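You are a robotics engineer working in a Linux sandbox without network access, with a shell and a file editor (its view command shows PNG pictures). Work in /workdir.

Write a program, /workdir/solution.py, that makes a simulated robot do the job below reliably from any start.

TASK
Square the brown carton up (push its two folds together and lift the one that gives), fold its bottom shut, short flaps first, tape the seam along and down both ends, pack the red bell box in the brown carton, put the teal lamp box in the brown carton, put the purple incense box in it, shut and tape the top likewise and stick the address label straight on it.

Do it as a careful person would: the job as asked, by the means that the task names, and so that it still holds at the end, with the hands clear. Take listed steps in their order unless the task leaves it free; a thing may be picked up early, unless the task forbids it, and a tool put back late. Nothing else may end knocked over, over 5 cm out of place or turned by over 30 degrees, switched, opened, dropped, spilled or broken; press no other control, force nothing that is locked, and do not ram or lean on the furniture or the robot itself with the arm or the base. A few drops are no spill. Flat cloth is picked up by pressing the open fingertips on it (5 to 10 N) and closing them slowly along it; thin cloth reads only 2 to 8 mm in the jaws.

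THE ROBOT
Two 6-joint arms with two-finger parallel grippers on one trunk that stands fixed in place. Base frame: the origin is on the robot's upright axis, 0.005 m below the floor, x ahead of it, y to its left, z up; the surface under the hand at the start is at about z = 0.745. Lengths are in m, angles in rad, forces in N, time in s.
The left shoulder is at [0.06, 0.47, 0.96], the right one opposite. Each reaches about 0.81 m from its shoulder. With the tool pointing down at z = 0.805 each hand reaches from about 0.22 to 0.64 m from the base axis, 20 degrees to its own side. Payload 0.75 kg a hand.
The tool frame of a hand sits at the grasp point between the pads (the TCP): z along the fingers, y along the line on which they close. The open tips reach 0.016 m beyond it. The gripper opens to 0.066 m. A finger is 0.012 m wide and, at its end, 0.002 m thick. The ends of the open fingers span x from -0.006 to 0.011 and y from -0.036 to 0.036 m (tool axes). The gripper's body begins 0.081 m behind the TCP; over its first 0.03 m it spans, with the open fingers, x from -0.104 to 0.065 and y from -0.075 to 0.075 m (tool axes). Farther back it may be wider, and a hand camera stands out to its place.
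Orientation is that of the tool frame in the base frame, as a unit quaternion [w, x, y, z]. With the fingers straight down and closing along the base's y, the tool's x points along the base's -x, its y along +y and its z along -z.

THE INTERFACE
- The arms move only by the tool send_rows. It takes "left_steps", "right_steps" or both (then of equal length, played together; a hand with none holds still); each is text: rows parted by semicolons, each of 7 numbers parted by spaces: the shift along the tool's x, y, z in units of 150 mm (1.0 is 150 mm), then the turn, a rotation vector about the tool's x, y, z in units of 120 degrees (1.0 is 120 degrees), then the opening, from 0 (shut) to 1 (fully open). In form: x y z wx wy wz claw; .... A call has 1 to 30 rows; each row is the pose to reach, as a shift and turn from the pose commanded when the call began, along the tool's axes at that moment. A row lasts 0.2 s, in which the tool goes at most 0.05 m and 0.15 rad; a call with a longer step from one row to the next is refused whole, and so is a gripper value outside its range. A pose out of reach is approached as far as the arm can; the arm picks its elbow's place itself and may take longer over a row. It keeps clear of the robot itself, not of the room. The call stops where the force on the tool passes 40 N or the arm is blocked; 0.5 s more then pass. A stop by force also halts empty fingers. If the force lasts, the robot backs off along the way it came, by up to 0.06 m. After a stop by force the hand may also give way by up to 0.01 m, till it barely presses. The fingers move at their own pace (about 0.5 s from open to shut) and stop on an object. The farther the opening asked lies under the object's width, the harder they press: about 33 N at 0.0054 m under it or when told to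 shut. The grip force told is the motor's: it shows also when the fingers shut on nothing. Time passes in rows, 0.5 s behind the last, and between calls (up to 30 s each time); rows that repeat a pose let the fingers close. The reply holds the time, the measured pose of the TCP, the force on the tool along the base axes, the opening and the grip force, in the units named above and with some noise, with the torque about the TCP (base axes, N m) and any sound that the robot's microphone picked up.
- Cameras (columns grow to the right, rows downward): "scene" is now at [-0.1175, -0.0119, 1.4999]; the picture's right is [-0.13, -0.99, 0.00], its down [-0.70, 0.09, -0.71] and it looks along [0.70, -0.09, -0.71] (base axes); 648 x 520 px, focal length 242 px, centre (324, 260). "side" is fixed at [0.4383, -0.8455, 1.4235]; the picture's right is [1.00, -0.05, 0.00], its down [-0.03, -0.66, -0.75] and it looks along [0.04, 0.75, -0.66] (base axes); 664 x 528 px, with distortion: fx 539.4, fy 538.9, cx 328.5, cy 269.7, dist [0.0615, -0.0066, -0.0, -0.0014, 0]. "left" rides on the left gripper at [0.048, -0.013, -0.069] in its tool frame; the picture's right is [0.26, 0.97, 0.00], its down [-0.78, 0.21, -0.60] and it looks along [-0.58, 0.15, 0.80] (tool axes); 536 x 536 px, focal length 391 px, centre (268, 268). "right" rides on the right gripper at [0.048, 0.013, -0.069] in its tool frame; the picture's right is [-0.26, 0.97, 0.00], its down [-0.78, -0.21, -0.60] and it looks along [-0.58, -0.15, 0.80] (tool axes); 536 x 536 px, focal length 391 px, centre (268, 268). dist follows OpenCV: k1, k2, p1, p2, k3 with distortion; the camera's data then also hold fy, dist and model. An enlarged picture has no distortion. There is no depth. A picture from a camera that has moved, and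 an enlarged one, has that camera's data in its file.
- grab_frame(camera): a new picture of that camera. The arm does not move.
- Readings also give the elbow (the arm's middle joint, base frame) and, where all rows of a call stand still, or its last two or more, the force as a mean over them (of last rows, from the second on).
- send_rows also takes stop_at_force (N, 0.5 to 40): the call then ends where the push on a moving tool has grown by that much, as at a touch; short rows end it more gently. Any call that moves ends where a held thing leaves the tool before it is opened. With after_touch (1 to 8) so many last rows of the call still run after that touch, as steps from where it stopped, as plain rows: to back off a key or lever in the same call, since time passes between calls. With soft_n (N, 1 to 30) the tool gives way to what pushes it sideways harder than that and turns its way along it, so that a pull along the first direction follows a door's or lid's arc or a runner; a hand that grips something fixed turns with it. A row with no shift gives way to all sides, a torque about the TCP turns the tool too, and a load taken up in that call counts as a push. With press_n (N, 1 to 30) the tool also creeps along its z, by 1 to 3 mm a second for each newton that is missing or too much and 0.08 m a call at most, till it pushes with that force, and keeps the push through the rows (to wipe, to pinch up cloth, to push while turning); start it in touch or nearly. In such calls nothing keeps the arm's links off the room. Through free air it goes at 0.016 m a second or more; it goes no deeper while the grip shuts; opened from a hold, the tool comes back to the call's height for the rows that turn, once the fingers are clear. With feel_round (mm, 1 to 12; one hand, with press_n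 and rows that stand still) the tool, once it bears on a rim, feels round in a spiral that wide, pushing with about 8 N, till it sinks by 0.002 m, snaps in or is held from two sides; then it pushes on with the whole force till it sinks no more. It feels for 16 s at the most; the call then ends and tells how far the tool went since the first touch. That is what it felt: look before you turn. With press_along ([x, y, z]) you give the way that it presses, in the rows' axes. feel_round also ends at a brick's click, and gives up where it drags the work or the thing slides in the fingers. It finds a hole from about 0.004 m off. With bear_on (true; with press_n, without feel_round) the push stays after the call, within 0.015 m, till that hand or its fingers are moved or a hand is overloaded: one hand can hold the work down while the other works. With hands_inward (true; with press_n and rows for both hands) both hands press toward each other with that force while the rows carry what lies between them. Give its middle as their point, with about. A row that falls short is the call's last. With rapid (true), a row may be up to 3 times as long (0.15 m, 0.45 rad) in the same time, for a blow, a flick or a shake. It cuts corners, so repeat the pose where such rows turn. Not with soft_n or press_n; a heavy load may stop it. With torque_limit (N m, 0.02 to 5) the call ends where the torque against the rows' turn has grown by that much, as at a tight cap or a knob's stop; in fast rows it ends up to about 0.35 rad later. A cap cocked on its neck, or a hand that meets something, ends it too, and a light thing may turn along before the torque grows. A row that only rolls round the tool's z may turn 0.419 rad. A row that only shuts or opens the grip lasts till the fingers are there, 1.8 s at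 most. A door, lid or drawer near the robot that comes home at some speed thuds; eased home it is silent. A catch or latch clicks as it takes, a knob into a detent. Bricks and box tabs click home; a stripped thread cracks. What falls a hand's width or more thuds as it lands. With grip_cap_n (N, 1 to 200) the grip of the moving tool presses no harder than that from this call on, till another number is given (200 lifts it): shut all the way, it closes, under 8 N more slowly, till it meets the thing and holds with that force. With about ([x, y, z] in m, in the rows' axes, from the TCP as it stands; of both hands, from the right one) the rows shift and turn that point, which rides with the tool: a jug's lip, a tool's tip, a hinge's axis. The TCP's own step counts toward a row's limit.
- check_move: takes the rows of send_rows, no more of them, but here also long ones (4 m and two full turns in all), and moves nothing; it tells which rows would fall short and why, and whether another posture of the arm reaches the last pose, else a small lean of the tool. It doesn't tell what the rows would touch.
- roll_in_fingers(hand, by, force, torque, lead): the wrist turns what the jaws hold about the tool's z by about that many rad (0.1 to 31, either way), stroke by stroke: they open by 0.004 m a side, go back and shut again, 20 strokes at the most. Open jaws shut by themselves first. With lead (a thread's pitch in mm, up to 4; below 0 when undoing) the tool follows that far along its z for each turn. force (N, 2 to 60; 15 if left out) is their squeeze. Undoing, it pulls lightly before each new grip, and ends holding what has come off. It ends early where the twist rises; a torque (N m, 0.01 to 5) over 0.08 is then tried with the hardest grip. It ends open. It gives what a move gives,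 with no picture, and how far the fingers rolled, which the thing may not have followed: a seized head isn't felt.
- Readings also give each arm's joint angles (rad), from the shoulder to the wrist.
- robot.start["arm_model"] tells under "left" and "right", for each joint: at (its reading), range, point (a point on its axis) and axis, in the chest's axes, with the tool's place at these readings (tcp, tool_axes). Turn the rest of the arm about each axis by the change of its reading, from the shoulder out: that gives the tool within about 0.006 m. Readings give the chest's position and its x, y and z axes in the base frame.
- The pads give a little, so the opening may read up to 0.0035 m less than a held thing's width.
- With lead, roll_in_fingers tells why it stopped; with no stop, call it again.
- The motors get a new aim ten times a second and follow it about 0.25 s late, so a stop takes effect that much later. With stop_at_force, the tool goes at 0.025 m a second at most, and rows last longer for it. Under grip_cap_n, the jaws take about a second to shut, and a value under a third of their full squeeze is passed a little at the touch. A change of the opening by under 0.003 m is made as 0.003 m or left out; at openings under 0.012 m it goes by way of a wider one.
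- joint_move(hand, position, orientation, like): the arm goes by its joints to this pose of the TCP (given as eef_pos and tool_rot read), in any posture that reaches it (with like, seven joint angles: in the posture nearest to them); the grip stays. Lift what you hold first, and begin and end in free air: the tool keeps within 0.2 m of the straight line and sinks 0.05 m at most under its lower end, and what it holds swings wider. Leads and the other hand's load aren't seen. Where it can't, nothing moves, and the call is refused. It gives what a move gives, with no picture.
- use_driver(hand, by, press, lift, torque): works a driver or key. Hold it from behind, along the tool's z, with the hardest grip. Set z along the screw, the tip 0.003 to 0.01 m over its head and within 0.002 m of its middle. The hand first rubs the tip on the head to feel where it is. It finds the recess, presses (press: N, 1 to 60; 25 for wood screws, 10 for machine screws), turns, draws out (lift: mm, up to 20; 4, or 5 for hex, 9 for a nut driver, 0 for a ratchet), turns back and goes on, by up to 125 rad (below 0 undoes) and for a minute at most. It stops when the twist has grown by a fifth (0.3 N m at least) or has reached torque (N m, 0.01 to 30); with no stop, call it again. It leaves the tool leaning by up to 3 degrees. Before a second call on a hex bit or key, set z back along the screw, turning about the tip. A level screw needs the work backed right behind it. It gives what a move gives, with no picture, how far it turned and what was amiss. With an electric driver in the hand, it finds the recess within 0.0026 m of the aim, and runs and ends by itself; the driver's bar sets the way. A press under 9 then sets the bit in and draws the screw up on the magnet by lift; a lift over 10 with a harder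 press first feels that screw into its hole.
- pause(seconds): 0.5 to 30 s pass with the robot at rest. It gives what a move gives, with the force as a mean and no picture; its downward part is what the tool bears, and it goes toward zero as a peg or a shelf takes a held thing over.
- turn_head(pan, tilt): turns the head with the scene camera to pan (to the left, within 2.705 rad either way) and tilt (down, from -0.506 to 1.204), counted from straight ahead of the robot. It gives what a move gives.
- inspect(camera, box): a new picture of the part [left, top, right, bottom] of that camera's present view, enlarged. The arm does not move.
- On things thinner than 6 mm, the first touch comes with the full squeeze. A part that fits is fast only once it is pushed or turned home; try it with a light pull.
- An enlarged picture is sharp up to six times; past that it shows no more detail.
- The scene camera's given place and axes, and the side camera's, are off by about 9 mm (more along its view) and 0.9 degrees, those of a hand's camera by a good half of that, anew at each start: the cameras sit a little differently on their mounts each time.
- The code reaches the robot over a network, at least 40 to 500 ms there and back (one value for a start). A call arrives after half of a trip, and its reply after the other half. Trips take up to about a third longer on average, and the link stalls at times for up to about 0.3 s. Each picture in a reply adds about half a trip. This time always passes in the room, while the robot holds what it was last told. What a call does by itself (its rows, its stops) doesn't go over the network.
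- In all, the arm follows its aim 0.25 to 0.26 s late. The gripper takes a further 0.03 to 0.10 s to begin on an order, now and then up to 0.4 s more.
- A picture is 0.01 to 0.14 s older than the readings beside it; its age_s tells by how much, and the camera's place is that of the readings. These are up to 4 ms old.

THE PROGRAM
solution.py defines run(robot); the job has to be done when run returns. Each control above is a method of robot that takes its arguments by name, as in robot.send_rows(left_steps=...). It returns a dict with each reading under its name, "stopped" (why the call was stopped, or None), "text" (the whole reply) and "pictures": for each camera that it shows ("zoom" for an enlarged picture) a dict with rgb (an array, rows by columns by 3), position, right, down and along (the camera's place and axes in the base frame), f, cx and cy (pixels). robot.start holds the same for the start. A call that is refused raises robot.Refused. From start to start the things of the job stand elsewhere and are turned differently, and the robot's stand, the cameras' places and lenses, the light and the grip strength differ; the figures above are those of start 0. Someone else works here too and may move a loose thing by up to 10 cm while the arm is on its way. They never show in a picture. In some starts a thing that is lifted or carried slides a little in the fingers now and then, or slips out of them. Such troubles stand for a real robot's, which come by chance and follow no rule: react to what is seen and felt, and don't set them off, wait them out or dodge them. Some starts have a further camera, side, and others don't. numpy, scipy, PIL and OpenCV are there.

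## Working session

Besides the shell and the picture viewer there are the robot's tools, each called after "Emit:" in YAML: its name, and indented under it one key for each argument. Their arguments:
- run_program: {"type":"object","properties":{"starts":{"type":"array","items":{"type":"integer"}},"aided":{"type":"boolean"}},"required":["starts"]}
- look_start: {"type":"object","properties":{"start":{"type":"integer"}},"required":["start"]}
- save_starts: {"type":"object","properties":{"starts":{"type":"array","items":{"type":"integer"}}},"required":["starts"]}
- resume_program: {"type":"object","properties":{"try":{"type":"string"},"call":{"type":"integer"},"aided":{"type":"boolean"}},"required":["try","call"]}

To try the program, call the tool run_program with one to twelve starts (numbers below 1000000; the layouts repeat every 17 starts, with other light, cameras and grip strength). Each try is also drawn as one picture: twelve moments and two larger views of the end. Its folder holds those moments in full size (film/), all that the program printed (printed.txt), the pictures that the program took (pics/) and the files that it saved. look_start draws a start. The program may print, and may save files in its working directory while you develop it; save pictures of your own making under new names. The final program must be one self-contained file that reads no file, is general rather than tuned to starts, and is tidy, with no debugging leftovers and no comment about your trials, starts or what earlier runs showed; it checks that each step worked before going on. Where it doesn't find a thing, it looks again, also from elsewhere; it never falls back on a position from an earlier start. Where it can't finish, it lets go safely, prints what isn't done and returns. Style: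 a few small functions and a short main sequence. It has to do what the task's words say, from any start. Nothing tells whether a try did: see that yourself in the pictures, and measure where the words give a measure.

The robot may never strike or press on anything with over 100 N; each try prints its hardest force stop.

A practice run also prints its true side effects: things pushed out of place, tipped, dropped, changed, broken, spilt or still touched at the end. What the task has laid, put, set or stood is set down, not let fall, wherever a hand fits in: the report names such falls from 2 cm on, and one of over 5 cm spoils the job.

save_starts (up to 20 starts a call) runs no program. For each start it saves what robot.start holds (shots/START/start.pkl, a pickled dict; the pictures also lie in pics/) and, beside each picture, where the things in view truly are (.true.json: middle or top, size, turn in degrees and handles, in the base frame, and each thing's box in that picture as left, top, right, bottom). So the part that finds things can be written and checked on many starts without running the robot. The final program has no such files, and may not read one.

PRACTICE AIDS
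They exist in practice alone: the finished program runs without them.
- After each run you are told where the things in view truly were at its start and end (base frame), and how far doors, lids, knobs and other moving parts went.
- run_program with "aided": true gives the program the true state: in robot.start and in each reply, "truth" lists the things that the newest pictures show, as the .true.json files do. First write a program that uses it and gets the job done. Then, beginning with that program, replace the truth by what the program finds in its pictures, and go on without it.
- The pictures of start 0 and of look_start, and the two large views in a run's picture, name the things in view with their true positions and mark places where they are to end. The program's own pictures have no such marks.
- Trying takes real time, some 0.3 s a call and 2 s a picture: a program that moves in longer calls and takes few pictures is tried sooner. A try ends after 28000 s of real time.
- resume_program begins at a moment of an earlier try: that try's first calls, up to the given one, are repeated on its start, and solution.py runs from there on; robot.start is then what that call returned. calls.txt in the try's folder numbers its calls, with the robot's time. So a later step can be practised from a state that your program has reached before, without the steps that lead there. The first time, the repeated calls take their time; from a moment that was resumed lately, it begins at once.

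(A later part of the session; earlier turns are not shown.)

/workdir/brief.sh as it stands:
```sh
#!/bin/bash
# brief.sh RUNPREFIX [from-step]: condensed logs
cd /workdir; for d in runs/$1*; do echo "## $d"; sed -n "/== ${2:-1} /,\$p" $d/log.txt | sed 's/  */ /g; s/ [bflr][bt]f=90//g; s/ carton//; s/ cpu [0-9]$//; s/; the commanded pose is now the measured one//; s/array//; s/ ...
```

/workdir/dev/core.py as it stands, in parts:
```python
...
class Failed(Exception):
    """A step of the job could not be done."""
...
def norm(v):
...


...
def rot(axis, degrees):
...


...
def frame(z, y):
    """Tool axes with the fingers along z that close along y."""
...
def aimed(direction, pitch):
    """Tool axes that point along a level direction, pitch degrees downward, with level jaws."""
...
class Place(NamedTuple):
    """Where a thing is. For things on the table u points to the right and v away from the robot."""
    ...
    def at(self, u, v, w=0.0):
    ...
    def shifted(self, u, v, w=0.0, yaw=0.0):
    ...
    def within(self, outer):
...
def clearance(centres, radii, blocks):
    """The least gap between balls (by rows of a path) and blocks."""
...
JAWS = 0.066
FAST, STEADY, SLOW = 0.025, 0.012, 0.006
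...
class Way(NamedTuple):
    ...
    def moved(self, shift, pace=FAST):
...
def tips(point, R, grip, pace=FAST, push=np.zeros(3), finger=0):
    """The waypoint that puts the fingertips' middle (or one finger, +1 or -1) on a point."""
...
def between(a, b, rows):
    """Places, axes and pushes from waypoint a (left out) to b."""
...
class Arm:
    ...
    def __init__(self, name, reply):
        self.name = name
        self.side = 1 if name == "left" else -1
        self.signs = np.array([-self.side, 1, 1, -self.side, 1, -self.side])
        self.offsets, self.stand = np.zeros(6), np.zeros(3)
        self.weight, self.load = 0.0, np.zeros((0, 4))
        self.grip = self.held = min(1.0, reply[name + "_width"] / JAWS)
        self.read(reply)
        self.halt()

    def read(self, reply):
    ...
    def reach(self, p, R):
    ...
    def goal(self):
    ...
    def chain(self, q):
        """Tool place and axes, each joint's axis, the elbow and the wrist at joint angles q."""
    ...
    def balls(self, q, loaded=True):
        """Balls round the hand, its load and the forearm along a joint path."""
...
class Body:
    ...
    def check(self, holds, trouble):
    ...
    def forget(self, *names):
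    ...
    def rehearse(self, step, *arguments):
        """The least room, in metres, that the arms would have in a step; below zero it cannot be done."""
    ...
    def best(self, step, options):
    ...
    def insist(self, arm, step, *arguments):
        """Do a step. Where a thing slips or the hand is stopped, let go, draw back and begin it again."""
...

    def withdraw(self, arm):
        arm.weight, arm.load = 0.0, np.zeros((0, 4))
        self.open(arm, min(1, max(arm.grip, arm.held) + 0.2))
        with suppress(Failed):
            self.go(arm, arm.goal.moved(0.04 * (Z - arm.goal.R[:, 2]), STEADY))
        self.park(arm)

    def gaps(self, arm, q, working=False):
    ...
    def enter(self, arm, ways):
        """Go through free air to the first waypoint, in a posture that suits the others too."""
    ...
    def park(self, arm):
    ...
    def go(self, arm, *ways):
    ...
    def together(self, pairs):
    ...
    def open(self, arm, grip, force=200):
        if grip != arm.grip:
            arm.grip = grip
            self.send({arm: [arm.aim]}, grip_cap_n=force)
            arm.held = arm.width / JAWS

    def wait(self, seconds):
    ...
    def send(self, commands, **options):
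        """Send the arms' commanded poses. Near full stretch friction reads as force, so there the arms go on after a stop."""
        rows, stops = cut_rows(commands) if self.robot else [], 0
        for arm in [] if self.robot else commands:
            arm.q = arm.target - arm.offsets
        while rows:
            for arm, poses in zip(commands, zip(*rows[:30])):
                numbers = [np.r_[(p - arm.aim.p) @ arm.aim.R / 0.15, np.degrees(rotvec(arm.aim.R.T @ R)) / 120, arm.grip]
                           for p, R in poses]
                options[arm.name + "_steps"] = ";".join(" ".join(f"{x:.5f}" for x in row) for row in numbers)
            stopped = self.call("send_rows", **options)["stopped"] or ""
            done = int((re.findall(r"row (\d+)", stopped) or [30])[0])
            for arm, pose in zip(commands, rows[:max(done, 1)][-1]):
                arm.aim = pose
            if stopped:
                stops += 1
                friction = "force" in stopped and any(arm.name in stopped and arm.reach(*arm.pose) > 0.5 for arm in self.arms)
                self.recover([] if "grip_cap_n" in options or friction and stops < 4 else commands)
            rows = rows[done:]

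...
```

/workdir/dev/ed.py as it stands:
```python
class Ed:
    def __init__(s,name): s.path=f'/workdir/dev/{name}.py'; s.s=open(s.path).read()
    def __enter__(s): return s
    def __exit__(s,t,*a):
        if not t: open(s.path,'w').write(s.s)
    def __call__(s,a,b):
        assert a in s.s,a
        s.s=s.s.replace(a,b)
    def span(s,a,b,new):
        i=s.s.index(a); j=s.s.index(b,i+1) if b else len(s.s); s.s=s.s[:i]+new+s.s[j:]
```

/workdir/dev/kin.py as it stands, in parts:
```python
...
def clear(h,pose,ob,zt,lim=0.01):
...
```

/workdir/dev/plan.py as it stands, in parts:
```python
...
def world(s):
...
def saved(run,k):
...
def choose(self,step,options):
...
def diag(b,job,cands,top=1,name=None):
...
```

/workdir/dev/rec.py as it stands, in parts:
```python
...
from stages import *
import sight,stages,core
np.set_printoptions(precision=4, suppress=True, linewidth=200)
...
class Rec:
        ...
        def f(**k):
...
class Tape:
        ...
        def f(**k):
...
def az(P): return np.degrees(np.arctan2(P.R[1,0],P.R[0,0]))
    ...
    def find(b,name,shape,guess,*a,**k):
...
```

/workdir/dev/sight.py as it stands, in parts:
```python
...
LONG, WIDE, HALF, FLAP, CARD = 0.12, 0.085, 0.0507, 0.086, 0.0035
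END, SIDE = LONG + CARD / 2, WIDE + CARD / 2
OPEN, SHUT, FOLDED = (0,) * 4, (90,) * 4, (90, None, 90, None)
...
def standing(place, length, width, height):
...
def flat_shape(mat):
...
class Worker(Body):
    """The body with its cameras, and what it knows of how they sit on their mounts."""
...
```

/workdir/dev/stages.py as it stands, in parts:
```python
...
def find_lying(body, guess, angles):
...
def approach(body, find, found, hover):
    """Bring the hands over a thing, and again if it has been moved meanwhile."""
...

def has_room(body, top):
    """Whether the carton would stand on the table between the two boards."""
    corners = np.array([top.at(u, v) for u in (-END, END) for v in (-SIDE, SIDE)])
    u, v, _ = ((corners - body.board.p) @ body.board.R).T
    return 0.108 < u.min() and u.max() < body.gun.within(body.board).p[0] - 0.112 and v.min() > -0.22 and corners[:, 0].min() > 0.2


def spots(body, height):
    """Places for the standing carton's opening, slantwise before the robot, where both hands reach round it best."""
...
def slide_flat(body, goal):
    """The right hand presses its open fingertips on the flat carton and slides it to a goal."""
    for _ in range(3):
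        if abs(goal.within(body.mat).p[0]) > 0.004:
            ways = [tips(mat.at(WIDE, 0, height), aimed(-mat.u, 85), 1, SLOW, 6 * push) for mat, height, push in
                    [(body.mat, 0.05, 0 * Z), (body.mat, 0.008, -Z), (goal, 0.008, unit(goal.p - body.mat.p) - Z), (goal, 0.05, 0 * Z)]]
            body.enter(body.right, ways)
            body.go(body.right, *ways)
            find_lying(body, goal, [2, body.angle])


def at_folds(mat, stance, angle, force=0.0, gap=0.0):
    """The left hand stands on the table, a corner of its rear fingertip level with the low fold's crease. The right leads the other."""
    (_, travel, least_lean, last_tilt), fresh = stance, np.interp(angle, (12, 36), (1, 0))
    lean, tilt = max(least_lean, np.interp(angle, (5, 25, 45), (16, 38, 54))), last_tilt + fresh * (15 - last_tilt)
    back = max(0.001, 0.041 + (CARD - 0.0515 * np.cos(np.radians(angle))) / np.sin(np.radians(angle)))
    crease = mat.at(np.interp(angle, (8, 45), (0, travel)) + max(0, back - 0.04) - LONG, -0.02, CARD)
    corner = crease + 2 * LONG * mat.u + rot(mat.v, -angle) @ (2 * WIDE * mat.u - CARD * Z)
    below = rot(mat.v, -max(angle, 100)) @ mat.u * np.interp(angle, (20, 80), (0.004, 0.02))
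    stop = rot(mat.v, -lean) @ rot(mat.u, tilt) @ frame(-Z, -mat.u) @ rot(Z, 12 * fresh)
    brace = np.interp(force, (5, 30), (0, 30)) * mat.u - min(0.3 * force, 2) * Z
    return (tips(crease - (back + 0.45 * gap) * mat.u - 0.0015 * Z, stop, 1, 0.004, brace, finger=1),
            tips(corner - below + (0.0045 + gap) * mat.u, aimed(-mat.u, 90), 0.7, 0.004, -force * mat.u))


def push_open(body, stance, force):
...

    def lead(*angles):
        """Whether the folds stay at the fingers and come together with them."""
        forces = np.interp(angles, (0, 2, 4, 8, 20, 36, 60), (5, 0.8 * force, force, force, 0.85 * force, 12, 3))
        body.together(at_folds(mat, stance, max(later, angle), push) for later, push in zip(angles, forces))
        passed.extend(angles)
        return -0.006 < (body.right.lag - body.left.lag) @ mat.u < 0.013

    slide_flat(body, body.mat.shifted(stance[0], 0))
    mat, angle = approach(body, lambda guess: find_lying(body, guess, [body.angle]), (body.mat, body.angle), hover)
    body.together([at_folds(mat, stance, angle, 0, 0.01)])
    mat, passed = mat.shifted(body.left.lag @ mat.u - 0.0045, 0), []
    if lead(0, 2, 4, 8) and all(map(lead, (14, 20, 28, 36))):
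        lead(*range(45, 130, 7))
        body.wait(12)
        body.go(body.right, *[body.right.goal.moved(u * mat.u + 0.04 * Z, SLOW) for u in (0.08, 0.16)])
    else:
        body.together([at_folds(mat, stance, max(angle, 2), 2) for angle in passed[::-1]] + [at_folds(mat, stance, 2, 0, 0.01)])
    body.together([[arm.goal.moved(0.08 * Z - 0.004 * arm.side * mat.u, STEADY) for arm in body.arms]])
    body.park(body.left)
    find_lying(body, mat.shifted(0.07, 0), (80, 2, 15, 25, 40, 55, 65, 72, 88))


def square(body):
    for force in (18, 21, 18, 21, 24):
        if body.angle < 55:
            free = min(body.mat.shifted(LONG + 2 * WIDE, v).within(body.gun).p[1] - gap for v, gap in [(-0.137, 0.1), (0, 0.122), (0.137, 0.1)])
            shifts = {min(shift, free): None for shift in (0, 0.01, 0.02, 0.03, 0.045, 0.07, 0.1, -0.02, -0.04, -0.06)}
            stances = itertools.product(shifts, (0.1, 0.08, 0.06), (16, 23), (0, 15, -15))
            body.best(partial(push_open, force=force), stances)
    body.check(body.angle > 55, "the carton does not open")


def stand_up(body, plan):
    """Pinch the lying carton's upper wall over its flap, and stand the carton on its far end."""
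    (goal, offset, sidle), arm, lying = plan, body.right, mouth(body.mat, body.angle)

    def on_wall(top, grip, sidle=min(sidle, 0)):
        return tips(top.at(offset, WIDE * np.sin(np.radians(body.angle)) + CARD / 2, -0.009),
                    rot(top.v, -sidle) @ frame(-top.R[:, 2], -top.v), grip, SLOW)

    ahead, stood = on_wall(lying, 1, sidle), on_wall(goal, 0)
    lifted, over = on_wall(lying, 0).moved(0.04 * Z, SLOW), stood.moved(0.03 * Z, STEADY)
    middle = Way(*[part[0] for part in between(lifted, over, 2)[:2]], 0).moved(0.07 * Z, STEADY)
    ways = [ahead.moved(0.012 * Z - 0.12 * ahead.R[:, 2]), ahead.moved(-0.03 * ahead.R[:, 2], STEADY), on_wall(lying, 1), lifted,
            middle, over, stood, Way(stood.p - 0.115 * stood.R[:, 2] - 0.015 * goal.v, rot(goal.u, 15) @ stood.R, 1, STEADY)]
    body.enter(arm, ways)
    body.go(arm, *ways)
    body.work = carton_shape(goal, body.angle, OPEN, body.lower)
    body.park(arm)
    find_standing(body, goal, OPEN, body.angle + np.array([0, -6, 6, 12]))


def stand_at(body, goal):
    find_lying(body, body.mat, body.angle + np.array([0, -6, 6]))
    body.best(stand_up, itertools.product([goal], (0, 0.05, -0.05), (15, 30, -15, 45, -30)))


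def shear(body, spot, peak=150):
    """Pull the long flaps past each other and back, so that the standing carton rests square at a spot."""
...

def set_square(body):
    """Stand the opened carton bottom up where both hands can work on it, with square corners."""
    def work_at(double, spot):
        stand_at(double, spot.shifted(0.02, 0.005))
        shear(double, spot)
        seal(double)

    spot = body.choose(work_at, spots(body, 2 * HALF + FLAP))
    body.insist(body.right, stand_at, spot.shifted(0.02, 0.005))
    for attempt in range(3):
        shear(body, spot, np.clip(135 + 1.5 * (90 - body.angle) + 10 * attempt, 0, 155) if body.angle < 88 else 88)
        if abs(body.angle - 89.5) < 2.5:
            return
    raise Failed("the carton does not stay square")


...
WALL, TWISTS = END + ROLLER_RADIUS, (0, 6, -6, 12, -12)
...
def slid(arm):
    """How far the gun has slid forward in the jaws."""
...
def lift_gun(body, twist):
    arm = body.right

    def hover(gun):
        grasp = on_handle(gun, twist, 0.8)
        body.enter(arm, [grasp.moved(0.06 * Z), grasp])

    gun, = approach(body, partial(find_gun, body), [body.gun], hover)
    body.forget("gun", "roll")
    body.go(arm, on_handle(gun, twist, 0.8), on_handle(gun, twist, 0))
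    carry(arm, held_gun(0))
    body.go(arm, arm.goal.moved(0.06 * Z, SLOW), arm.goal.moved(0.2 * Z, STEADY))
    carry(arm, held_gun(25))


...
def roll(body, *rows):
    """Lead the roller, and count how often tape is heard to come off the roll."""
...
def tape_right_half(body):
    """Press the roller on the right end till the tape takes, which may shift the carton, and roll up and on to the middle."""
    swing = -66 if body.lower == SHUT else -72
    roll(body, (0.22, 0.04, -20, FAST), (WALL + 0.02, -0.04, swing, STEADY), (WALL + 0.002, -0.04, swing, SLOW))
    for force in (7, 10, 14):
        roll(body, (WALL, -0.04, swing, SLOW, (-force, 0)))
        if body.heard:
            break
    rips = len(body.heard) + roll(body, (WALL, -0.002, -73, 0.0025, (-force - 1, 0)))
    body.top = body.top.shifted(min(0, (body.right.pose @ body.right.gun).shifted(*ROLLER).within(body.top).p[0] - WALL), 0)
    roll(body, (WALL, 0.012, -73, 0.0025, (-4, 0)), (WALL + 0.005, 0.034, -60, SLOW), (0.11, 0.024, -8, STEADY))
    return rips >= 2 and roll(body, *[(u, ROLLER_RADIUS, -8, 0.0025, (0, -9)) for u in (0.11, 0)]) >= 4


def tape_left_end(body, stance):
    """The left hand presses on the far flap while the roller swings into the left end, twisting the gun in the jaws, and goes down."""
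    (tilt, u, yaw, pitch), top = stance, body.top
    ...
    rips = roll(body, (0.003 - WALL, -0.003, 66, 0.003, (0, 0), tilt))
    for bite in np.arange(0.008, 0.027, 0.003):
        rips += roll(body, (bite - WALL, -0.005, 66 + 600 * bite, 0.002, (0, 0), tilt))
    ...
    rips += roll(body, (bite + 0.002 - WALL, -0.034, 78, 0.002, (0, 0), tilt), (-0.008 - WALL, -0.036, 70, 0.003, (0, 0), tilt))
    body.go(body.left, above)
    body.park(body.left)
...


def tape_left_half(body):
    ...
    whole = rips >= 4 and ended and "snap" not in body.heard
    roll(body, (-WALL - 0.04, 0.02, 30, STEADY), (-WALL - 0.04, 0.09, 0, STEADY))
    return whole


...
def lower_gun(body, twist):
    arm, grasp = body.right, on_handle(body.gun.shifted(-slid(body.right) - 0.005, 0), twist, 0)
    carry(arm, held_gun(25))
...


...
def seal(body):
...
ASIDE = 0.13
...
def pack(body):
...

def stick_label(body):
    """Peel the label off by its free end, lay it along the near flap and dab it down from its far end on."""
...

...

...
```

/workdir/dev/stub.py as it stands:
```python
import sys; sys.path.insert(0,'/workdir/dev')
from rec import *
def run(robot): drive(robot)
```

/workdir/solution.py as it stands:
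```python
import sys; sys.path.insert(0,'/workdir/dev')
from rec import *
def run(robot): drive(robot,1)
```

```bash
cd /workdir; python3 - <<'E'
import sys; sys.path.insert(0,'dev')
from ed import Ed
with Ed('stages') as e:
    e("if abs(goal.within(body.mat).p[0]) > 0.004:","if norm(goal.p - body.mat.p) > 0.005:")
    e("min(0.3 * force, 2) * Z","min(0.3 * force, 3) * Z")
    e.span("    def lead(*angles):","def stand_up",'''    def lead(*angles):
        """How much farther apart than they should the fingers are afterwards."""
        forces = np.interp(angles, (0, 2, 4, 8, 20, 36, 60), (5, 0.8 * force, force, force, 0.85 * force, 10, 3))
        body.together(at_folds(mat, stance, max(later, angle), push) for later, push in zip(angles, forces))
        passed.extend(angles)
        return (body.right.lag - body.left.lag) @ mat.u

    slide_flat(body, stance[0])
    mat, angle = approach(body, lambda guess: find_lying(body, guess, [body.angle]), (body.mat, body.angle), hover)
    body.together([at_folds(mat, stance, angle, 0, 0.01)])
    mat, passed = mat.shifted(body.left.lag @ mat.u - 0.0045, 0), []
    for angles in [(0, 2, 4, 8), (14,), (20,), (28,), (36,)]:
        apart = lead(*angles)
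        if apart > 0.013:
            body.together([at_folds(mat, stance, max(angle, 2), 2) for angle in passed[::-1]] + [at_folds(mat, stance, 5, 0, 0.01)])
        if abs(apart) > 0.013:
            break
    else:
        lead(*range(45, 130, 7))
        body.wait(12)
        body.go(body.right, *[body.right.goal.moved(u * mat.u + 0.04 * Z, SLOW) for u in (0.08, 0.16)])
    body.together([[arm.goal.moved(0.08 * Z - 0.004 * arm.side * mat.u, STEADY) for arm in body.arms]])


def flat_places(body):
    """Places near by where the flat carton can rise: off the tape roll and out from under the robot's platform."""
    mat = body.mat
    free = min(mat.shifted(LONG + 2 * WIDE, v).within(body.gun).p[1] - gap for v, gap in [(-0.137, 0.1), (0, 0.122), (0.137, 0.1)])
    for shift in dict.fromkeys(np.minimum([0, 0.01, 0.02, 0.03, 0.045, 0.07, 0.1, -0.02, -0.04, -0.06], free)):
        yield mat.shifted(shift, max(0, *[0.19 - mat.at(shift + u, -0.137)[0] for u in (-0.1, 0.33)]))


def square(body):
    for force in (15, 19, 15, 19, 23, 23):
        with suppress(Failed):
            body.best(partial(push_open, force=force), itertools.product(flat_places(body), (0.1, 0.08, 0.06), (16, 23), (0, 15, -15)))
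        body.park(body.left)
        find_lying(body, body.mat.shifted(0.07, 0), (80, 2, 15, 25, 40, 55, 65, 72, 88))
        if body.angle > 55:
            return
    raise Failed("the carton does not open")


''')
    e.span("    ahead, stood = on_wall(lying, 1, sidle)","    body.enter(arm, ways)",'''    ahead, near, stood = on_wall(lying, 1, sidle), on_wall(lying, 1, min(sidle, 14)), on_wall(goal, 0)
    lifted, over = on_wall(lying, 0).moved(0.04 * Z, SLOW), stood.moved(0.03 * Z, STEADY)
    middle = Way(*[part[0] for part in between(lifted, over, 2)[:2]], 0).moved(0.07 * Z, STEADY)
    ways = [ahead.moved(0.012 * Z - 0.12 * ahead.R[:, 2]), near.moved(-0.03 * near.R[:, 2], STEADY), on_wall(lying, 1), lifted,
            middle, over, stood, Way(stood.p - 0.115 * stood.R[:, 2] - 0.015 * goal.v, rot(goal.u, 15) @ stood.R, 1, STEADY)]
''')
    e("(15, 30, -15, 45, -30)","(14, 28, -15, 38, -30)")
E
cat > /tmp/w/m3.py <<'E'
import sys; sys.path.insert(0,'/workdir/dev')
from plan import *
for s in eval(sys.argv[1]):
    b=world(s); b.work=flat_shape(b.mat); b.park(b.left); b.park(b.right); print(s,round(az(b.mat)),end=' ')
    step=partial(push_open,force=15)
    try:
        o=b.choose(step,itertools.product(flat_places(b), (0.1, 0.08, 0.06), (16, 23), (0, 15, -15))); print((o[0].within(b.mat).p[:2]*1000).round(),o[1:],round(1000*b.rehearse(step,o)),end=' ')
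    except Failed: print('none'); continue
    b.mat=o[0].shifted(o[1]+.03,0); b.angle=72
    def bottom(d,spot): stand_at(d, spot.shifted(0.02, 0.005)); shear(d, spot); seal(d)
    diag(b,bottom,list(spots(b,2*HALF+FLAP)))
E
export OMP_NUM_THREADS=1; (python3 /tmp/w/m3.py "range(0,17,2)" > /tmp/w/a.txt 2>&1 &  python3 /tmp/w/m3.py "range(1,17,2)" > /tmp/w/b.txt 2>&1; wait); cat /tmp/w/a.txt /tmp/w/b.txt | cut -c1-200
```

```text
0 -82 [10.  0.] (0.1, 16, 0) 13    bottom 1/1 0s [ 0.27  -0.065] az-68  stand_up:174r platform 12
2 -85 [20. -0.] (0.08, 23, 15) 11    bottom 1/60 5s [ 0.27 -0.09] az-68  fold_long:293r q4 0; fold_long:294r q4 0; shear:196l far 2
4 -80 [0. 0.] (0.1, 16, 0) 16    bottom 1/1 0s [ 0.27  -0.065] az-68  fold_long:293r q4 12; fold_long:294r q4 12
6 -94 [30. -0.] (0.1, 16, 0) 5    bottom 4/48 5s [ 0.27  -0.065] az-68  fold_long:293r q4 7; fold_long:294r q4 7
8 -86 [10.  0.] (0.1, 16, 15) 12    bottom 2/6 1s [ 0.27 -0.09] az-68  fold_long:293r q4 13; fold_long:294r q4 13
10 -69 [0. 0.] (0.1, 16, 0) 20    bottom 1/1 0s [ 0.27  -0.065] az-68  fold_long:293r q4 12; fold_long:294r q4 12
12 -91 [0. 0.] (0.06, 23, 15) 13    bottom 0/48 5s [ 0.295 -0.065] az-64  stand_up:174r platform -4; stand_up:173r platform 0
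14 -102 [10.  0.] (0.1, 16, 15) 13    bottom 4/45 5s [ 0.27  -0.065] az-72  stand_up:174r far 11
16 -94 [10. 17.] (0.1, 16, 15) 13    bottom 0/37 4s [ 0.27  -0.065] az-72  stand_up:174r platform -4; stand_up:174r near 1
1 -95 [0. 0.] (0.1, 16, 0) 17    bottom 2/5 1s [ 0.295 -0.065] az-68  fold_long:293r q4 12; fold_long:294r q4 12
3 -83 [0. 0.] (0.1, 16, 0) 13    bottom 8/41 6s [ 0.32 -0.09] az-72  roll:401r arm 13
5 -79 [20.  0.] (0.1, 16, 0) 9    bottom 1/1 0s [ 0.27  -0.065] az-68  hover:359r q5 13; lift_gun:363r q5 13; lift_gun:365r q5 13
7 -80 [20. -0.] (0.1, 16, 0) 5    bottom 2/6 1s [ 0.27 -0.09] az-68  stand_up:173r platform 13; stand_up:174r platform 13
9 -97 [0. 0.] (0.1, 16, 0) 13    bottom 1/45 5s [ 0.295 -0.065] az-68  fold_long:293r q4 2; fold_long:294r q4 2; stand_up:174r platform 4
11 -114 [20. 43.] (0.08, 16, 15) -1    bottom 13/45 5s [ 0.295 -0.04 ] az-68  hover:359r q5 4; lift_gun:363r q5 4; lift_gun:365r platform 4
13 -91 [20.  0.] (0.08, 23, 15) 7    bottom 8/54 7s [ 0.27  -0.065] az-64  stand_up:173r platform 8; stand_up:174r platform 8
15 -88 [10. -0.] (0.08, 23, 15) 5    bottom 0/57 3s [ 0.27 -0.09] az-68  shear:196l far -7; shear:197l far -7
```

```bash
cd /workdir; ./brief.sh 092_start35 5 150 | sed -n '1,24p'; ./brief.sh 092_start45 5 150 | sed -n '1,16p'
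```

```text
## runs/092_start35
== 5 lay_tape call 213 t=565
[217] tape gun in the hand [0.49, 0.67] m[4 3] -2 err[-2 0 1] -6 
[218] standing [0.77] m[0 0] -0 88.4 err[0 1 0] -1 90 lw=88 rbf=91
[220] rips 1 fk 138,0,-41 -71 true 138,-1,-43 -71 dh -1,2,-1 F9,-1,-16
[221] rips 0 fk 132,-2,-40 -71 true 132,-2,-41 -70 dh 0,1,0 F6,-4,-16
[222] rips 2 fk 130,-1,-6 -71 true 130,-4,-15 -69 dh -2,2,0 F11,-5,-18
[226] rips 6 fk -3,1,13 -10 true -8,1,14 -11 dh 0,0,-1 F-3,-10,6
[232] rips 5 fk -146,-1,9 54 true -147,1,6 53 dh 1,-3,0 F-3,-21,-4
 chose tape_left_end [0, -0.07, 35, 38] room 9
[237] rips 0 fk -137,-2,-3 64 true -138,1,-5 63 dh 1,-3,0 F-2,-18,-2
[238] rips 0 fk -134,-3,-6 68 true -138,-2,-14 66 dh 2,-4,1 F-3,-20,-1
[239] rips 0 fk -132,-2,-6 70 true -138,0,-18 66 dh 2,-4,1 F0,6,0
[240] rips 0 fk -129,-3,-7 71 true -139,2,-26 65 dh 3,-4,3 F0,8,-1
[241] rips 1 fk -127,-3,-9 73 true -138,2,-32 66 dh 4,-4,4 F-1,7,-1
[242] rips 1 fk -145,-1,-34 68 true -163,5,-63 58 dh 5,-4,5 F-2,-22,0
[246] roll:390: stopped in row 6 (right hand): the force on the tool passed its limit at 40 N (the readings are from after the stop)
[248] roll:390: stopped (right hand): the force on the tool passed its limit at 40 N (the readings are from after the stop) stopped (right hand): the 
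[249] roll:390: heard: snap
== 6 return_gun call 250 t=668
 chose lower_gun 0 room 19
[251] lower_gun:458: right hand out of reach, approached as far as the arm can: row 24 (row 24: the arm can't take that pose from this posture; short 
[257] tape gun [0.88] m[-12 -8] -1 err[-2 0] -0 
[258] standing [0.67] m[-1 -1] -0 87.9 err[0 1 0] -0 90 rbf=91
## runs/092_start45
== 5 lay_tape call 337 t=936
[340] tape gun in the hand [0.71] m[8 8] -9 err[-3 0 3] 2 
[341] standing [0.81] m[0 -1] 0 88.7 err[-2 0 3] 0 90 lw=89 rbf=92
[343] rips 1 fk 137,1,-38 -71 true 138,0,-44 -70 dh 0,2,-4 F8,-2,-12
[344] rips 0 fk 132,0,-40 -70 true 132,1,-44 -70 dh 0,1,-4 F8,-7,-14
[345] rips 2 fk 129,-3,-8 -70 true 130,-3,-16 -69 dh 0,1,-4 F9,-3,-16
[347] rips 1 fk 109,-1,28 -8 true 113,3,24 -8 dh 1,4,-3 F1,0,-14
[349] rips 6 fk -3,-1,13 -10 true -3,1,11 -10 dh 1,5,-2 F-2,-9,4
[355] rips 5 fk -147,-1,9 54 true -147,3,6 53 dh 2,6,0 F-2,-23,-4
 chose tape_left_end [0, -0.07, 35, 38] room -1
[360] rips 0 fk -136,-1,-2 64 true -136,4,-4 64 dh 1,6,-1 F-3,-22,-3
[361] rips 0 fk -135,-2,-8 68 true -136,2,-9 68 dh 0,5,0 F-2,-19,-2
[362] rips 1 fk -134,-3,-9 69 true -136,0,-13 68 dh 0,5,0 F0,7,1
[364] rips 2 fk -144,-1,-35 69 true -146,-1,-40 68 dh 1,6,0 F-2,-22,-1
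[369] roll:390: heard: snap
```

```bash
cd /workdir; awk '$1>=242 && $1<=249' runs/092_start35/trace.txt | cut -c1-130; cat > /tmp/w/q.py <<'E'
import sys; sys.path.insert(0,'/workdir/dev')
from plan import *
run,k,a,z=sys.argv[1],*map(int,sys.argv[2:5]); b=saved(run,k); arm=getattr(b,sys.argv[5] if len(sys.argv)>5 else 'right')
n0=min(int(f.split('_')[-2]) for f in glob.glob(f'/workdir/runs/{run}/state_*')); n0=0 if n0<10 else n0
for i,(name,kw,r) in enumerate(Tape(run).all,n0):
    if a<=i<=z and 'left_eef_pos' in r:
        b.left.read(r); b.right.read(r); p,R,axes,el,wr=arm.chain(arm.q); J=np.cross(axes,p-np.array([arm.shoulder,arm.shoulder,el,wr,wr,wr])); tau=J@arm.force+axes@r[arm.name+'_ft_torque']
        c,rr=arm.balls(arm.q[None]+arm.offsets,False); g=min((clearance(c,rr,[bl])[0],str(n)[:9]) for n,bl in b.blocks.items())
        print(i,name[:4],'q',arm.q.round(2),'tau',tau.round(1),f'reach {arm.reach(*arm.pose):.3f} F {norm(arm.force):.0f} {g[1]} {g[0]*1000:.0f}')
E
python3 /tmp/w/q.py 092_start35 5 241 249; ./brief.sh 092_start35 11 150 | sed -n '1,24p' | grep -v "rips 0"
```

```text
242 650 roll:390 | l F[ 1  4 29] w0 | r F[ -2 -22   0] w24 [0.301, -0.132, 0.871] y-70.0 t90 bbf=90 fbf=90 lbf=90 lw=88 rbf=91
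243 652 tape_left_end:421 | l F[ 0 -1 -6] w0 | r F[ -3 -23   0] w24 [0.301, -0.132, 0.871] y-70.0 t90 bbf=90 fbf=90 lbf=90 lw=88 r
244 656 tape_left_end:422 | l F[10 -2  6] w0 | r F[ -3 -23  -1] w24 [0.301, -0.132, 0.871] y-70.0 t90 bbf=90 fbf=90 lbf=90 lw=88
245 657 tape_left_end:422 | l F[10 -1  2] w0 | r F[ -2 -23   0] w24 [0.301, -0.132, 0.871] y-70.0 t90 bbf=90 fbf=90 lbf=90 lw=88
246 659 roll:390 | l F[-3  1 -4] w0 | r F[ -2 -20  -2] w24 [0.301, -0.132, 0.871] y-70.0 t90 bbf=90 fbf=90 lbf=90 lw=88
247 660 roll:390 | l F[10 -1  5] w0 | r F[ -3 -21  -2] w24 [0.301, -0.132, 0.871] y-70.0 t90 bbf=90 fbf=90 lbf=90 lw=88
248 661 roll:390 | l F[-3  1 -4] w0 | r F[ 0 -4 -2] w24 [0.301, -0.132, 0.871] y-70.0 t90 bbf=90 fbf=90 lbf=90 lw=88
249 667 roll:390 | l F[-4  1 -4] w0 | r F[ 5 18 -5] w22 [0.301, -0.132, 0.871] y-70.0 t90 bbf=90 fbf=90 lbf=90 lw=88 rbf=91
241 send q [ 1.46  0.84  1.17  1.07 -0.9  -2.28] tau [ 1.9 -0.2 -1.4 -0.   0.5  0.8] reach 0.536 F 7 platform 90
242 send q [ 1.47  0.93  1.06  1.07 -0.93 -2.22] tau [-3.4 -0.8  2.   1.4 -3.   0.3] reach 0.550 F 22 platform 78
243 send q [ 1.47  0.93  1.06  1.07 -0.93 -2.22] tau [-2.8 -0.8  2.1  1.3 -3.   0.3] reach 0.550 F 23 platform 78
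244 send q [ 1.47  0.93  1.06  1.07 -0.93 -2.22] tau [-2.9 -0.7  2.2  1.4 -2.9  0.3] reach 0.550 F 23 platform 78
245 join q [ 1.47  0.93  1.06  1.07 -0.93 -2.22] tau [-3.5 -0.9  2.1  1.4 -3.   0.2] reach 0.550 F 23 platform 78
246 send q [ 1.46  0.92  1.11  1.05 -0.94 -2.11] tau [-2.8  0.2  2.4  1.4 -2.6  0.2] reach 0.544 F 20 platform 69
247 join q [ 1.46  0.92  1.11  1.05 -0.94 -2.11] tau [-2.8  0.2  2.6  1.5 -2.6  0.3] reach 0.544 F 21 platform 69
248 join q [ 1.46  0.92  1.12  1.04 -0.95 -2.07] tau [-1.   0.7  0.8  0.5 -0.6  0.2] reach 0.542 F 5 platform 66
249 send q [ 1.34  0.43  1.49  1.06 -1.08 -1.15] tau [ 2.7  6.6  1.2 -0.2  3.4 -0. ] reach 0.484 F 19 mast 168
## runs/092_start35
== 11 lay_tape call 445 t=1227
[448] tape gun in the hand [0.7] m[5 7] -6 err[-3 0 0] -3 
[449] standing [0.69] m[1 0] 0 90.9 err[2 -5 1] -1 90 lw=88
[452] rips 1 fk 135,2,-39 -64 true 135,1,-43 -63 dh -1,3,0 F10,-5,-6
[453] rips 1 fk 130,-1,-8 -70 true 134,-4,-32 -63 dh -3,3,1 F9,-5,-20
[455] rips 2 fk 110,1,26 -8 true 110,2,24 -8 dh 0,2,-3 F-2,-1,-15
[457] rips 6 fk -4,0,15 -10 true -8,-1,14 -11 dh 1,1,-2 F-4,-8,9
[463] rips 5 fk -146,0,11 54 true -146,2,7 54 dh 2,-2,-1 F-4,-21,-1
 chose tape_left_end [6, -0.07, 35, 38] room 2
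[474] rips 1 fk -123,-3,-7 76 true -135,6,-38 67 dh 5,-2,4 F-1,5,0
[475] roll:390: heard: rip, snap, rip
[475] rips 2 fk -146,0,-35 69 true -165,9,-69 57 dh 7,-2,4 F-4,-22,2
[479] roll:390: stopped in row 6 (right hand): the force on the tool passed its limit at 40 N (the readings are from after the stop)
[481] roll:390: stopped (right hand): the force on the tool passed its limit at 40 N (the readings are from after the stop) stopped (right hand): the 
[483] roll:390: heard: snap
[487] tape gun in the hand [0.74] m[10 2] -1 err[-3 1 1] -3 
 chose lower_gun 0 room 20
```

```bash
cd /workdir; python3 - <<'E'
import sys; sys.path.insert(0,'dev')
from ed import Ed
with Ed('stages') as e:
    e.span("def has_room(body, top):","    u, v, _ =",'''def has_room(body, top, angle=90):
    """Whether the carton would stand on the table between the two boards."""
    corners = np.array([top.at(u + v * np.cos(np.radians(angle)), v) for u in (-END, END) for v in (-SIDE, SIDE)])
''')
    e.span("    def on_wall(top, grip","    lifted, over =",'''    def on_wall(top, grip, sidle=min(sidle, 0), pitch=0):
        return tips(top.at(offset, WIDE * np.sin(np.radians(body.angle)) + CARD / 2, -0.009),
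                    rot(top.u, -pitch) @ rot(top.v, -sidle) @ frame(-top.R[:, 2], -top.v), grip, SLOW)

    ahead, near, stood = on_wall(lying, 1, sidle, 8), on_wall(lying, 1, min(sidle, 14), 8), on_wall(goal, 0)
''')
    e("ahead.moved(0.012 * Z - 0.12 * ahead.R[:, 2])","ahead.moved(-0.12 * ahead.R[:, 2])")
    e.span("def set_square(body):","    for attempt in range(3):",'''def set_square(body):
    """Stand the opened carton bottom up where both hands can work on it, with square corners."""
    def stand_by(body, spot):
        goals = [spot.shifted(shift, 0) for shift in (-0.02, -0.01, 0, 0.01, 0.02, 0.03)]
        stand_at(body, next((goal for goal in goals if has_room(body, goal, body.angle)), goals[-1]))

    def work_at(double, spot):
        stand_by(double, spot)
        shear(double, spot)
        seal(double)

    spot = body.choose(work_at, spots(body, 2 * HALF + FLAP))
    body.insist(body.right, stand_by, spot)
''')
    e.span("    rips = len(body.heard) + roll(body, (WALL, -0.002","def tape_left_end",'''    roll(body, (WALL, -0.002, -73, 0.0025, (-force - 1, 0)))
    body.top = body.top.shifted(min(0, (body.right.pose @ body.right.gun).shifted(*ROLLER).within(body.top).p[0] - WALL), 0)
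    rips = len(body.heard) + roll(body, (WALL, 0.012, -73, 0.0025, (-4, 0)), (WALL + 0.005, 0.036, -60, SLOW), (0.11, 0.026, -8, STEADY))
    return rips >= 2 and roll(body, *[(u, ROLLER_RADIUS, -8, 0.0025, (0, -9)) for u in (0.11, 0)]) >= 4


''')
    e.span("    for bite in np.arange(0.008","    body.go(body.left, above)",'''    for bite in np.arange(0.008, 0.03, 0.003):
        rips += roll(body, (bite - WALL, 1.2 * bite - 0.0165, 66 + 600 * bite, 0.002, (0, 0), tilt))
        if rips:
            break
    rips += roll(body, *[(u - WALL, 1.2 * bite - 0.046, swing, 0.002, (0, 0), tilt) for u, swing in [(bite + 0.002, 78), (-0.008, 70)]])
''')
    e("roll(body, (-WALL - 0.04, 0.02, 30, STEADY), (-WALL - 0.04, 0.09, 0, STEADY))","roll(body, (-WALL - 0.035, 0.035, 30, SLOW), (-WALL - 0.035, 0.09, 0, STEADY))")
    e("-slid(body.right) - 0.005","0.005 - slid(body.right)")
    e('''    body.forget("gun", "roll")
''','''    if norm(gun.p - body.gun.p) > 0.03:
        body.gun = gun
    body.forget("gun", "roll")
''')
with Ed('core') as e:
    e('''Near full stretch friction reads as force, so there the arms go on after a stop."""''','''A stretched or laden arm reads its friction as force, and goes on after a stop."""''')
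    e("arm.reach(*arm.pose) > 0.5 for arm in self.arms)","arm.reach(*arm.pose) > 0.5 - 0.02 * arm.weight\n                                                      for arm in self.arms)")
E
sed -i 's/def bottom(d,spot): stand_at(d, spot.shifted(0.02, 0.005));/def bottom(d,spot): gs=[spot.shifted(x,0) for x in (-0.02, -0.01, 0, 0.01, 0.02, 0.03)]; stand_at(d,next((g for g in gs if has_room(d,g,d.angle)),gs[-1]));/' /tmp/w/m3.py
export OMP_NUM_THREADS=1; (python3 /tmp/w/m3.py "[2,6,12,16,14]" > /tmp/w/a.txt 2>&1 &  python3 /tmp/w/m3.py "[9,11,13,15,3]" > /tmp/w/b.txt 2>&1; wait); cat /tmp/w/a.txt /tmp/w/b.txt | cut -c1-200
```

```text
2 -85 [20. -0.] (0.08, 23, 15) 11    bottom 4/60 6s [ 0.27 -0.09] az-72  fold_long:297r q4 11; fold_long:298r q4 11; stand_up:173r near 11
6 -94 [30. -0.] (0.1, 16, 0) 5    bottom 4/13 2s [ 0.295 -0.065] az-72  fold_long:297r q4 14; fold_long:298r q4 14
12 -91 [0. 0.] (0.06, 23, 15) 13    bottom 21/48 8s [ 0.295 -0.065] az-72  stand_up:174r platform 11
16 -94 [10. 17.] (0.1, 16, 15) 13    bottom 14/37 6s [ 0.27 -0.04] az-76  stand_up:174r platform 5
14 -102 [10.  0.] (0.1, 16, 15) 13    bottom 4/13 3s [ 0.295 -0.065] az-72  fold_long:297r q4 14; fold_long:298r q4 14
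9 -97 [0. 0.] (0.1, 16, 0) 13    bottom 4/27 3s [ 0.32  -0.065] az-72  fold_long:297r q4 12; fold_long:298r q4 12; shear:196l far 12
11 -114 [20. 43.] (0.08, 16, 15) -1    bottom 24/45 8s [ 0.32 -0.04] az-76  hover:363r q5 4; lift_gun:369r q5 4; lift_gun:371r platform 4
13 -91 [20.  0.] (0.08, 23, 15) 7    bottom 2/3 0s [ 0.27 -0.04] az-68  fold_long:297r q4 12; fold_long:298r q4 12
15 -88 [10. -0.] (0.08, 23, 15) 5    bottom 3/16 2s [ 0.27 -0.09] az-72  fold_long:297r q4 14; fold_long:298r q4 14
3 -83 [0. 0.] (0.1, 16, 0) 13    bottom 6/30 5s [ 0.32  -0.065] az-72  fold_long:297r q4 15; fold_long:298r q4 15
```

```bash
cd /workdir; python3 - <<'E'
import sys; sys.path.insert(0,'dev')
from ed import Ed
with Ed('stages') as e:
    e("if norm(goal.p - body.mat.p) > 0.005:","if norm(goal.p - body.mat.p) > 0.005 or norm(goal.u - body.mat.u) > 0.03:")
    e.span("    mat = body.mat\n    free =","def square",'''    for mat in (body.mat, Place(body.mat.at(WIDE, 0), body.board.R).shifted(-WIDE, 0)):
        free = min(mat.shifted(LONG + 2 * WIDE, v).within(body.gun).p[1] - gap for v, gap in [(-0.137, 0.1), (0, 0.122), (0.137, 0.1)])
        for shift in dict.fromkeys(np.minimum([0, 0.01, 0.02, 0.03, 0.045, 0.07, 0.1, -0.02, -0.04, -0.06], free)):
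            yield mat.shifted(shift, max(0, *[0.19 - mat.at(shift + u, -0.137)[0] for u in (-0.1, 0.33)]))


''')
    e.span("def stick_label(body):",None,'''def on_label(point, direction, pitch, grip=0):
    return tips(point, aimed(direction, pitch) @ rot(Z, 90), grip, SLOW)


def peel_label(body, flap):
    """The left hand peels the label off the feeder by its free end and lays its other end on a flap."""
    label, = body.find("address label", label_shape, body.board.shifted(0, -0.096, 0.087), 0.05, 15)
    grasp, held = (on_label(label.at(0, -0.044), label.v, 50, grip) for grip in (0.3, 0))
    ways = [grasp.moved(-0.06 * grasp.R[:, 2]), grasp]
    ways += [held.moved(up * Z + ahead * label.v, 0.004) for up, ahead in [(0.02, 0), (0.05, 0.01), (0.08, 0.025), (0.15, 0.05)]]
    ways += [on_label(flap.at(u, 0, height), flap.u, 40) for u, height in [(-0.015, 0.13), (-0.015, 0.08), (-0.037, 0.045), (-0.05, 0.022)]]
    body.enter(body.left, ways)
    body.go(body.left, *ways)


def stick_label(body):
    """Lay the label along the near flap. The right hand dabs it down from its far end on, and the left lets go half way."""
    left, right, flap = body.left, body.right, body.top.shifted(0, -SIDE / 2, 0.002)
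    body.insist(left, peel_label, flap)
    dabs = [tips(flap.at(u, 0), aimed(-flap.u, 60), 0.5, SLOW, -8 * Z) for u in np.linspace(0.048, -0.048, 7)]
    ways = [way for dab in dabs for way in (dab.moved(0.015 * Z, STEADY), dab, dab.moved(0.015 * Z, STEADY))]
    body.enter(right, [ways[0].moved(0.04 * Z), *ways])
    body.go(right, *ways[:8])
    body.open(left, 0.15)
    body.go(left, left.goal.moved(-0.03 * flap.u, 0.004), left.goal.moved(0.06 * (Z - flap.u)))
    body.park(left)
    body.go(right, *ways[8:], ways[-1].moved(0.05 * Z))
    body.park(right)
    label, = body.find("label on the carton", lambda label: [standing(label, 0.114, 0.076, 0)], flap, 0.03, 20)
    body.check(norm(label.p - flap.p) < 0.04 and norm(label.u - flap.u) < 0.1, "the label does not lie straight on its flap")


# ---------------------------------------------------------------- the job

JOB = [("find the things", survey), ("open the carton", square), ("square it up", set_square), ("shut and tape its bottom", seal),
       ("turn it over", turn_upright), ("pack the three boxes", pack), ("shut and tape its top", seal), ("stick the label on", stick_label)]


def let_go(body):
    """Put back what the hands hold and draw them clear."""
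    with suppress(Failed, body.robot.Refused):
        if body.right.weight:
            body.best(lower_gun, TWISTS)
    for arm in body.arms:
        with suppress(Failed, body.robot.Refused):
            body.withdraw(arm)


def run(robot):
    body = Worker(robot)
    for done, (_, step) in enumerate(JOB):
        try:
            step(body)
        except (Failed, robot.Refused) as trouble:
            let_go(body)
            print(f"Stopped: {trouble}. Not done: {', '.join(name for name, _ in JOB[done:])}.")
            return
    print("The carton is packed, taped and labelled.")
''')
with Ed('core') as e:
    e.span("    def withdraw(self, arm):","        self.open(arm, min(1,",'''    def withdraw(self, arm):
        """Put what the hand still holds back where it was taken, let go and park."""
        if arm.taken and arm.width > 0.002:
            with suppress(Failed):
                self.go(arm, arm.taken.moved(max(0, arm.goal.p[2] - arm.taken.p[2]) * Z, STEADY), arm.taken.moved(0, SLOW))
        arm.weight, arm.load = 0.0, np.zeros((0, 4))
''')
    e("            arm.held = arm.width / JAWS\n","            arm.held, arm.taken = arm.width / JAWS, None if grip else arm.goal\n")
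    e("self.weight, self.load = 0.0, np.zeros((0, 4))","self.weight, self.load, self.taken = 0.0, np.zeros((0, 4)), None")
E
cat > build.sh <<'E'
#!/bin/bash
# assemble the final program as final.py
cd /workdir; (cat dev/core.py; echo; tail -n +2 dev/sight.py; echo; tail -n +2 dev/stages.py) > final.py; python3 -m py_compile final.py && wc final.py
E
chmod +x build.sh; ./build.sh; sed -i 's/^import sight,stages,core/import sight,stages,core\nArm.taken=None/' dev/rec.py
cat > /tmp/w/m4.py <<'E'
import sys; sys.path.insert(0,'/workdir/dev')
from plan import *
for s in eval(sys.argv[1]):
    b=world(s); print(s,end=''); b.park(b.left)
    def packing(d,c): d.top=c.shifted(ASIDE,0); d.spot=c; d.lower=SHUT; d.park(d.right); pack(d); seal(d); stick_label(d)
    diag(b,packing,[c for c in spots(b,2*HALF+CARD/2) if has_room(b,c.shifted(ASIDE,0))])
E
export OMP_NUM_THREADS=1; (python3 /tmp/w/m3.py "[11,6]" > /tmp/w/a.txt 2>&1 &  python3 /tmp/w/m4.py "[0,11,15]" > /tmp/w/b.txt 2>&1; wait); cat /tmp/w/a.txt /tmp/w/b.txt | cut -c1-200
```

```text
 1449  8639 70030 final.py
11 -114 [20. -5.] (0.1, 16, 0) 5    bottom 24/45 8s [ 0.32 -0.04] az-76  hover:363r q5 4; lift_gun:369r q5 4; lift_gun:371r platform 4
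6 -94 [30. -0.] (0.1, 16, 0) 5    bottom 4/13 2s [ 0.295 -0.065] az-72  fold_long:297r q4 14; fold_long:298r q4 14
0   packing 6/60 35s [ 0.32 -0.04] az-64  pass_on:531l feeder 4; roll:407r platform 5
11   packing 7/36 19s [ 0.295 -0.04 ] az-68  hover:363r q5 4; lift_gun:369r q5 4; lift_gun:371r platform 4
15   packing 2/57 26s [ 0.295 -0.09 ] az-64  pass_on:531l feeder 4
```

```bash
cd /workdir; cp dev/stub.py solution.py
```

```text
(no output)
```

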